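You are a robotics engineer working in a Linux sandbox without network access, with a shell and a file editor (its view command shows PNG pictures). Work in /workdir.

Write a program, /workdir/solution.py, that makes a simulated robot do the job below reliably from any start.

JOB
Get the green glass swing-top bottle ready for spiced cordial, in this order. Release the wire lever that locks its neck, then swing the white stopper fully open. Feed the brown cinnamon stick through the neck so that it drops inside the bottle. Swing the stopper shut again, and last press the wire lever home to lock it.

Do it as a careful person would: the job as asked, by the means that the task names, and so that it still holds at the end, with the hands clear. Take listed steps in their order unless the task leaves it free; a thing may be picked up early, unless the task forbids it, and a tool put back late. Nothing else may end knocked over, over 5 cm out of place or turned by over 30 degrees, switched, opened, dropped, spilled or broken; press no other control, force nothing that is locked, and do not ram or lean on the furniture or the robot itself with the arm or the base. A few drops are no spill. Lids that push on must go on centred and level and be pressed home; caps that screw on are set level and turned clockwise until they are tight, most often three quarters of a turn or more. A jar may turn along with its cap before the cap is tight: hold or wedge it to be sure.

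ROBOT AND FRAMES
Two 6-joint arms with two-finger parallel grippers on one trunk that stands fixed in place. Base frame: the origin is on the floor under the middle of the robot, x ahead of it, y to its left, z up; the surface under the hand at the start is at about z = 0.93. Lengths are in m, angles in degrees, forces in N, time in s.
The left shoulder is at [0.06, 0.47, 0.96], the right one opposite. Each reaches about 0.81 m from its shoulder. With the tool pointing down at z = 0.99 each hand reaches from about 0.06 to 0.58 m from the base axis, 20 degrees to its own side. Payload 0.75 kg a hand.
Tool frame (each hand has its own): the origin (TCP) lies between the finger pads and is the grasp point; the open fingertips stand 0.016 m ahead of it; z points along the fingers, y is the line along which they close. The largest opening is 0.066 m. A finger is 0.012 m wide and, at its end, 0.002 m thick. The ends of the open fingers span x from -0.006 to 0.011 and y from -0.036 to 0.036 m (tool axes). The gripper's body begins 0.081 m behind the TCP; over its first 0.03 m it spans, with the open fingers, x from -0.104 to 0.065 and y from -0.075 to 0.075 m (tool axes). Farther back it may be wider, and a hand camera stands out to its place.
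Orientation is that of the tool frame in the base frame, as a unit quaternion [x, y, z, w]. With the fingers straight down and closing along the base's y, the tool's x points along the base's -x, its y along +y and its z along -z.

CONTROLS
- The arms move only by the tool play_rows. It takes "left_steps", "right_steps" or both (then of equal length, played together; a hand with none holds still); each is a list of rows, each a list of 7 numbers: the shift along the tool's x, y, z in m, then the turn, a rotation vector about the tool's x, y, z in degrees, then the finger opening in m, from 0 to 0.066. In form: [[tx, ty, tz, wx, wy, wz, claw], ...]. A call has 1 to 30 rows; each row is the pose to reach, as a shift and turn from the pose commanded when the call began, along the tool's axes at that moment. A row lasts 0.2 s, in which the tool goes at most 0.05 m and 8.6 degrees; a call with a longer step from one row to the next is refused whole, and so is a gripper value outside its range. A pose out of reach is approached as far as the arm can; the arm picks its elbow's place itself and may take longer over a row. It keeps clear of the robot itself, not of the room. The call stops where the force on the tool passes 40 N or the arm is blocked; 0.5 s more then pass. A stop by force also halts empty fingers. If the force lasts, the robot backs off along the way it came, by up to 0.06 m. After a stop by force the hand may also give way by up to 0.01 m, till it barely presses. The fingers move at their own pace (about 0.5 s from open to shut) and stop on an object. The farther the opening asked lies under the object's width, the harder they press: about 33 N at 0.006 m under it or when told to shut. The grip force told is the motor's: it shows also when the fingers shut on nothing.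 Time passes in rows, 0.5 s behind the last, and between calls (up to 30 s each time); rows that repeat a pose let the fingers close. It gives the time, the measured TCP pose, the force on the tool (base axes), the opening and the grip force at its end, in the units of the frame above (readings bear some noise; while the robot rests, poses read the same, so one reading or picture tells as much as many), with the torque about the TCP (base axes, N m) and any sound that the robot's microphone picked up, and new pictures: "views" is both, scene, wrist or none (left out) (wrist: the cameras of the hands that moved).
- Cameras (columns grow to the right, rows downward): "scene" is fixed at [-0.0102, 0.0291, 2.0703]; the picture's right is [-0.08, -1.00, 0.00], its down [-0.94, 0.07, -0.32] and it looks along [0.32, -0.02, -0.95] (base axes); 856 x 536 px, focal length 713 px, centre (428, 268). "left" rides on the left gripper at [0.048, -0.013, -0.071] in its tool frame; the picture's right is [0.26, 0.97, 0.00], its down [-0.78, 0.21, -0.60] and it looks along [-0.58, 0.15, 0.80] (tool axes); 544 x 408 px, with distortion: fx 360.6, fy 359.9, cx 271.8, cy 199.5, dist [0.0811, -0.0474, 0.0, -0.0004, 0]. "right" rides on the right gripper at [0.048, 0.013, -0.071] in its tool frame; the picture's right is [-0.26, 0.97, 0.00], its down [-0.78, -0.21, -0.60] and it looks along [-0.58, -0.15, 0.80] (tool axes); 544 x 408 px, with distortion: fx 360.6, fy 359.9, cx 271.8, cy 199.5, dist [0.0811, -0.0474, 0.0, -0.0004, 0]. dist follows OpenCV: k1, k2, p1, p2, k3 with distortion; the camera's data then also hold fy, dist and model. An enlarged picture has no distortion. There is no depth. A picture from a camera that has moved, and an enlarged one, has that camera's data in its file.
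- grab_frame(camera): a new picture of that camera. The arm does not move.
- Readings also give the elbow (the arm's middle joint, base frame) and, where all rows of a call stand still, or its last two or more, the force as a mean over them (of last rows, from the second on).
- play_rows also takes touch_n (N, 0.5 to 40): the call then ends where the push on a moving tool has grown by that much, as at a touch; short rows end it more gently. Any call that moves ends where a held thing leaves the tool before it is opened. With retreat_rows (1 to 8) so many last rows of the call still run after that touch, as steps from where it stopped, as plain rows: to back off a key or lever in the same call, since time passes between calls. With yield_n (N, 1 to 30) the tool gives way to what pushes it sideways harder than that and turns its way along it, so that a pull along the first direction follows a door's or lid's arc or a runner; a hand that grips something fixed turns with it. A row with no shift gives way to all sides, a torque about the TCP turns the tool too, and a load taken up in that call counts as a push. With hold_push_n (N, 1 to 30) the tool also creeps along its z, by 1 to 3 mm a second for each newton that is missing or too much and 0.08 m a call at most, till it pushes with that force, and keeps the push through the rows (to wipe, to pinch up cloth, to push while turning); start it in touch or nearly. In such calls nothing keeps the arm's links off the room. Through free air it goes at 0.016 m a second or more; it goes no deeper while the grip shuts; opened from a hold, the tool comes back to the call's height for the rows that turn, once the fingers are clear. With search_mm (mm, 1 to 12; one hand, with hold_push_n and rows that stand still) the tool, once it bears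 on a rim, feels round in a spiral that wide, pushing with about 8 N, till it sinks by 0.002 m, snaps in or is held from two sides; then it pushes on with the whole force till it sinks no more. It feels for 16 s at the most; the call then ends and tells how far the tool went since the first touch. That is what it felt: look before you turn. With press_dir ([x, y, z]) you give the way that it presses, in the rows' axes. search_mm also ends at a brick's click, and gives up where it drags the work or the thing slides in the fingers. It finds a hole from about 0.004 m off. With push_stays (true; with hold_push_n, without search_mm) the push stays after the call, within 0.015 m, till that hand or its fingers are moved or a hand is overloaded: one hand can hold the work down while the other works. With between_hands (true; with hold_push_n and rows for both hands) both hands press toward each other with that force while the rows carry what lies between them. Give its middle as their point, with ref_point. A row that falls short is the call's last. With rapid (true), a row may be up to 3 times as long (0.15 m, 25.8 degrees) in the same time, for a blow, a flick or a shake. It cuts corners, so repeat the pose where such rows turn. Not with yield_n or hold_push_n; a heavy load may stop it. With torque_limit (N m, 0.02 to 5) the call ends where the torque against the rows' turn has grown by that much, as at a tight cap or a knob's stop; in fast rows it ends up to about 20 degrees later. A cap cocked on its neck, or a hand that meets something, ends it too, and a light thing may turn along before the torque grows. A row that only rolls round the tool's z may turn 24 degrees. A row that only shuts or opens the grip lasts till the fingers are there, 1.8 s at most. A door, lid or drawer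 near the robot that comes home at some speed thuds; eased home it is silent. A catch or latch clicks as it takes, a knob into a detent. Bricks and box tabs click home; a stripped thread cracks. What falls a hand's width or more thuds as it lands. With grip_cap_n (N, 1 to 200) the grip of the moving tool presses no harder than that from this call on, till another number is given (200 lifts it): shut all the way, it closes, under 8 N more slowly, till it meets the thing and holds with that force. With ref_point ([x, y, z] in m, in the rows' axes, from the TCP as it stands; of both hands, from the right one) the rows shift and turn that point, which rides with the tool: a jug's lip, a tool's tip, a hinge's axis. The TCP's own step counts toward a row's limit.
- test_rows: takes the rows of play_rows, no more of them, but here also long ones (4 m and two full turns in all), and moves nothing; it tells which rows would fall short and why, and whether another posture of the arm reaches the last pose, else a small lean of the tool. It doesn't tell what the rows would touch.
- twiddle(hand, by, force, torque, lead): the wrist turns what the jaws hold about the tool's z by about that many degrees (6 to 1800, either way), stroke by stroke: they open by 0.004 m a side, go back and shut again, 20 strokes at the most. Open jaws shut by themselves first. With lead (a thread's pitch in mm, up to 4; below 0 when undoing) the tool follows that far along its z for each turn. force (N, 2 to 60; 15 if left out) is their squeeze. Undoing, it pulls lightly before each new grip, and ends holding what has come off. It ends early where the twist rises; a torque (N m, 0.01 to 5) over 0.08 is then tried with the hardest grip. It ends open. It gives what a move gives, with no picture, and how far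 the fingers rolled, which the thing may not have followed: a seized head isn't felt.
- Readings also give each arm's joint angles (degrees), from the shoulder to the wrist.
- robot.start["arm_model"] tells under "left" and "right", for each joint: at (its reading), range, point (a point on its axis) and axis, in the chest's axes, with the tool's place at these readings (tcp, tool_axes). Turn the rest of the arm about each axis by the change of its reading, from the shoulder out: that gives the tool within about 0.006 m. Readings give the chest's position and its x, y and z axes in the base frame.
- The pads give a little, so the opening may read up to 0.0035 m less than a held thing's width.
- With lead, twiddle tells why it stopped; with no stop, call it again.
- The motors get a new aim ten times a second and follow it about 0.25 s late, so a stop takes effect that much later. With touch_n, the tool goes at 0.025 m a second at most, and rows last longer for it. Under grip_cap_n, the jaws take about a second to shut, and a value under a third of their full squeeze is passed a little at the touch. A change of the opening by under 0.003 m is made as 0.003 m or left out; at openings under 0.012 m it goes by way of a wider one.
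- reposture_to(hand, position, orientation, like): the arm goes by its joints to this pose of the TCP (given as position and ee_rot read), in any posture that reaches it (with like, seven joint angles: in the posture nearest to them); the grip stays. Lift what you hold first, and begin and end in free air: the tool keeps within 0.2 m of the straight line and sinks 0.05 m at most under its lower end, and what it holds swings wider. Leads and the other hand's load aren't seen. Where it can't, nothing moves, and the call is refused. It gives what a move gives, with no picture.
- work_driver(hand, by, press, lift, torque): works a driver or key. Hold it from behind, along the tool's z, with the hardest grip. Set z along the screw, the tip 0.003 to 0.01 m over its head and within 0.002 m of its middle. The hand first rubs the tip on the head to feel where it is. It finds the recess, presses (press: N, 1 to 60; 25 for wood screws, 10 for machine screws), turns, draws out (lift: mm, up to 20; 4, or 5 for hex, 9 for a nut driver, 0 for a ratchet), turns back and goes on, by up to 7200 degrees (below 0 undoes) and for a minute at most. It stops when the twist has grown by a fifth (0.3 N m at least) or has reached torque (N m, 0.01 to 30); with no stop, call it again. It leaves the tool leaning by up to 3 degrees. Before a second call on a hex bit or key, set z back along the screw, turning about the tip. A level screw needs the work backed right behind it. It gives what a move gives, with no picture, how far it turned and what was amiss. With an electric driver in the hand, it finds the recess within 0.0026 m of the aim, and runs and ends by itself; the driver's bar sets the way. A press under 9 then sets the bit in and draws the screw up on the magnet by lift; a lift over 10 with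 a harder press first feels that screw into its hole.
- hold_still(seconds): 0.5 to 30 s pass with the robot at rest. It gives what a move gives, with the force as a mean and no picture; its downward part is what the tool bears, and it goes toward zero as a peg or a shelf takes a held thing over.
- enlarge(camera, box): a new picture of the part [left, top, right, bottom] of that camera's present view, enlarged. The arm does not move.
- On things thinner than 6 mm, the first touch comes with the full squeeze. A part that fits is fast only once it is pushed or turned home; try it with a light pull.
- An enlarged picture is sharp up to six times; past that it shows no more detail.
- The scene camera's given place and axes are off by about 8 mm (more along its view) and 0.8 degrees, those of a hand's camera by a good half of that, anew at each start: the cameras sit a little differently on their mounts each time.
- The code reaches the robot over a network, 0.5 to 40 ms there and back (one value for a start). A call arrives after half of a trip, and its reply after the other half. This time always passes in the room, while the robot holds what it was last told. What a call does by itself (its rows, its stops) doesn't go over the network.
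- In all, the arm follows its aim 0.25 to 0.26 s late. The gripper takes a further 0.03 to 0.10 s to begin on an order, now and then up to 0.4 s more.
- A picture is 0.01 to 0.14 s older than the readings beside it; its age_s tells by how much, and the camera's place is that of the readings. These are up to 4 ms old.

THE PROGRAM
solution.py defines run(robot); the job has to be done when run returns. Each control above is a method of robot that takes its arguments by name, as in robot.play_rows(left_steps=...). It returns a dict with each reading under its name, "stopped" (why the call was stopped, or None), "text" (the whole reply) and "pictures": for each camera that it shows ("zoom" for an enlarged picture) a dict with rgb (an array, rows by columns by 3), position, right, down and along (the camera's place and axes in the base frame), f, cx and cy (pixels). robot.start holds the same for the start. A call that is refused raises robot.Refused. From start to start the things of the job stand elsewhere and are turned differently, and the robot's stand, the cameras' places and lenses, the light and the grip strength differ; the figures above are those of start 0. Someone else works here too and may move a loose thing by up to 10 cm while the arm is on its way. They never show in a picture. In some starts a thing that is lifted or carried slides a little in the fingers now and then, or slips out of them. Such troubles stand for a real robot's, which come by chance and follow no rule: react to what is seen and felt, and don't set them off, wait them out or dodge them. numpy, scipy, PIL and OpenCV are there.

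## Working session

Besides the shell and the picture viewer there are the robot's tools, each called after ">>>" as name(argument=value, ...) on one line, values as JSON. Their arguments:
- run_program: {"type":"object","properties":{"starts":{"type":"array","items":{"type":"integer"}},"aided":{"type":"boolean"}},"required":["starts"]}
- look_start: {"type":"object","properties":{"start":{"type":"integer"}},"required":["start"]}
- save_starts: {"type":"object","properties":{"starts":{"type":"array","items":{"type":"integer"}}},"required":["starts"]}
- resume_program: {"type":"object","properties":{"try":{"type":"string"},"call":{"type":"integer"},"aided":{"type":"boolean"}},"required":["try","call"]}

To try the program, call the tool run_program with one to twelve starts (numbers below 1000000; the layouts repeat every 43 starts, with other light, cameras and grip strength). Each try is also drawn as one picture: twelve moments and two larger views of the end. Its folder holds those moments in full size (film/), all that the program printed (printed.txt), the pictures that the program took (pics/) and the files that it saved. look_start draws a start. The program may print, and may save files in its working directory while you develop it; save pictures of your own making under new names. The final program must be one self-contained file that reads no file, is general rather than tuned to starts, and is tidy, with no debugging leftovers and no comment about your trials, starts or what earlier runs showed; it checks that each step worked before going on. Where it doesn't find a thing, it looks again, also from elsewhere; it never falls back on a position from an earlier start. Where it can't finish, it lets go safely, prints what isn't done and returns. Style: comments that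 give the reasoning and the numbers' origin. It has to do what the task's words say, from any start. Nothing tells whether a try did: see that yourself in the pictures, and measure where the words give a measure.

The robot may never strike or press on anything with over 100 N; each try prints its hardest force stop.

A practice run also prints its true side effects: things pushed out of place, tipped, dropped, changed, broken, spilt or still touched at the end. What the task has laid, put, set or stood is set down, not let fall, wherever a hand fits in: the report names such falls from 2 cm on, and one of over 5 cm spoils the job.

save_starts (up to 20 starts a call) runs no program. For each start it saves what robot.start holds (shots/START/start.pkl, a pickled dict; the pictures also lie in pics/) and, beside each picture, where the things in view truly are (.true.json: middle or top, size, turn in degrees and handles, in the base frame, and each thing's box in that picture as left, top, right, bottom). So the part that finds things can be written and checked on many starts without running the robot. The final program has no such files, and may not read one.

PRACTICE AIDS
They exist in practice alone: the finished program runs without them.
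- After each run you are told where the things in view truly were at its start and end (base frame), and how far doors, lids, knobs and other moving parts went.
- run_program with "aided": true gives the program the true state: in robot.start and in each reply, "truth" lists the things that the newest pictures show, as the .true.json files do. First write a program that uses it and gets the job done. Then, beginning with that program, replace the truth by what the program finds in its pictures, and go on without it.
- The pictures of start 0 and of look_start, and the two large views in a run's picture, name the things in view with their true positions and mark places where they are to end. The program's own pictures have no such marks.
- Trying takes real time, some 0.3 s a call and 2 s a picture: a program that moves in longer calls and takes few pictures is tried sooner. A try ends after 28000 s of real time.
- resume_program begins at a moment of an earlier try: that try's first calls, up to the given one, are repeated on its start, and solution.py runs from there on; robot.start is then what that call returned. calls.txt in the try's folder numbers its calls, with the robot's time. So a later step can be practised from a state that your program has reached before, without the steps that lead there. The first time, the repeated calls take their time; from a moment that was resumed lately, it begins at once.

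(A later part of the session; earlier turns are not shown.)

>>> resume_program(try="043_start2043", call=268, aided=true)

```text
start 2043: the program ran to its end; ended at 484 s after 1 calls; force stops 0; side effects: none; picture: runs/046_start2043/film.png
truly, at the start (base frame, m): apple bottle wire lever middle [0.329, 0.072, 1.107], turned to -0.0 degrees (shut 0.0, open 60.0); apple bottle stopper middle [0.344, 0.081, 1.142], turned to -0.0 degrees (shut 0.0, open 130.0); cinnamon stick middle [0.462, -0.067, 0.934], turned -79.0 degrees; apple bottle middle [0.343, 0.081, 1.032], turned -58.0 degrees; coffee mill crank middle [0.66, -0.506, 1.119], turned to -0.0 degrees (shut 0.0, open 360.0); pistachio middle [0.613, 0.497, 0.941], turned -86.0 degrees; pistachio middle [0.619, 0.474, 0.942], turned -68.0 degrees; pistachio middle [0.617, 0.527, 0.942], turned 174.0 degrees; pistachio middle [0.626, 0.484, 0.941], turned -33.0 degrees; grey bowl middle [0.635, 0.497, 0.962], turned 0.0 degrees; pistachio middle [0.624, 0.516, 0.941], turned -148.0 degrees; pistachio middle [0.634, 0.469, 0.942], turned 30.0 degrees; pistachio middle [0.636, 0.497, 0.941], turned 92.0 degrees; pistachio middle [0.635, 0.531, 0.943], turned 116.0 degrees; grounds cup middle [0.636, -0.45, 0.967], turned -90.0 degrees; coffee mill middle [0.66, -0.45, 1.011], turned -90.0 degrees
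truly, at the end (base frame, m): apple bottle wire lever middle [0.323, 0.067, 1.107], turned to -0.0 degrees (shut 0.0, open 60.0); apple bottle stopper middle [0.338, 0.076, 1.142], turned to -0.0 degrees (shut 0.0, open 130.0); cinnamon stick middle [0.334, 0.062, 0.969], turned -85.0 degrees; apple bottle middle [0.338, 0.076, 1.032], turned -60.0 degrees; coffee mill crank middle [0.66, -0.506, 1.119], turned to -0.0 degrees (shut 0.0, open 360.0); grounds cup middle [0.636, -0.45, 0.967], turned -90.0 degrees; coffee mill middle [0.66, -0.45, 1.011], turned -90.0 degrees; coffee canister middle [0.63, -0.62, 0.97], turned -90.0 degrees; drawer unit top drawer middle [0.469, 0.068, 0.762], slid to 0.0 (shut 0.0, open 0.4); baking cabinet top drawer middle [0.473, -0.594, 0.766], slid to 0.0 (shut 0.0, open 0.4)
truly, parts that move: apple bottle wire lever turns from 0 (shut) to 60 (open) degrees: -0 at the start, -0 to 60 on the way, -0 at the end; apple bottle stopper turns from 0 (shut) to 130 (open) degrees: -0 at the start, -0 to 130 on the way, -0 at the end; coffee mill crank turns from 0 (shut) to 360 (open) degrees: -0 at the start, -0 to -0 on the way, -0 at the end; baking cabinet top drawer slides from 0 (shut) to 400 (open) mm: 0 at the start, 0 to 0 on the way, 0 at the end; drawer unit top drawer slides from 0 (shut) to 400 (open) mm: 0 at the start, 0 to 0 on the way, 0 at the end
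[('cinnamon stick', [0.334, 0.062, 0.969]), ('apple bottle', [0.338, 0.076, 1.032])]
```

```bash
cd /workdir && cp core.py solution.py && cmp solution.py runs/043_start2045/solution.py && echo restored
```

```text
restored
```

```bash
cd /workdir && cmp solution.py runs/043_start2045/solution.py && echo same_as_tested; grep -nE "open\(|imread|imwrite|pickle|truth|json|import " solution.py; echo ---; grep -nE "print\(" solution.py; echo ---; grep -niE "#.*\b(trial|tries|starts?|runs?|debug|todo|earlier)\b" solution.py; awk 'length>120' solution.py | wc -l; wc -l solution.py; cat runs/043_start*/printed.txt | sort | uniq -c
```

```text
same_as_tested
11:import collections
12:import copy
13:import itertools
15:import cv2
16:import numpy as np
17:from scipy.ndimage import map_coordinates
18:from scipy.optimize import least_squares
19:from scipy.spatial.transform import Rotation
---
1900:            print(f"Could not {name}: {trouble}.")
1903:            print("Not done: " + "; ".join(name for name, _ in steps[number:]) + ".")
1905:    print("Done.")
---
254:# The stick is a bar with rounded edges; x runs along it and z is up as it lies.
1352:        # An outline that runs out of the picture can fit 0.04 better by chance; after a real slide, 0.25 better.
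0
1905 solution.py
      1 Could not drop the cinnamon stick into the bottle: the stick was not seen where it should be.
     12 Done.
```

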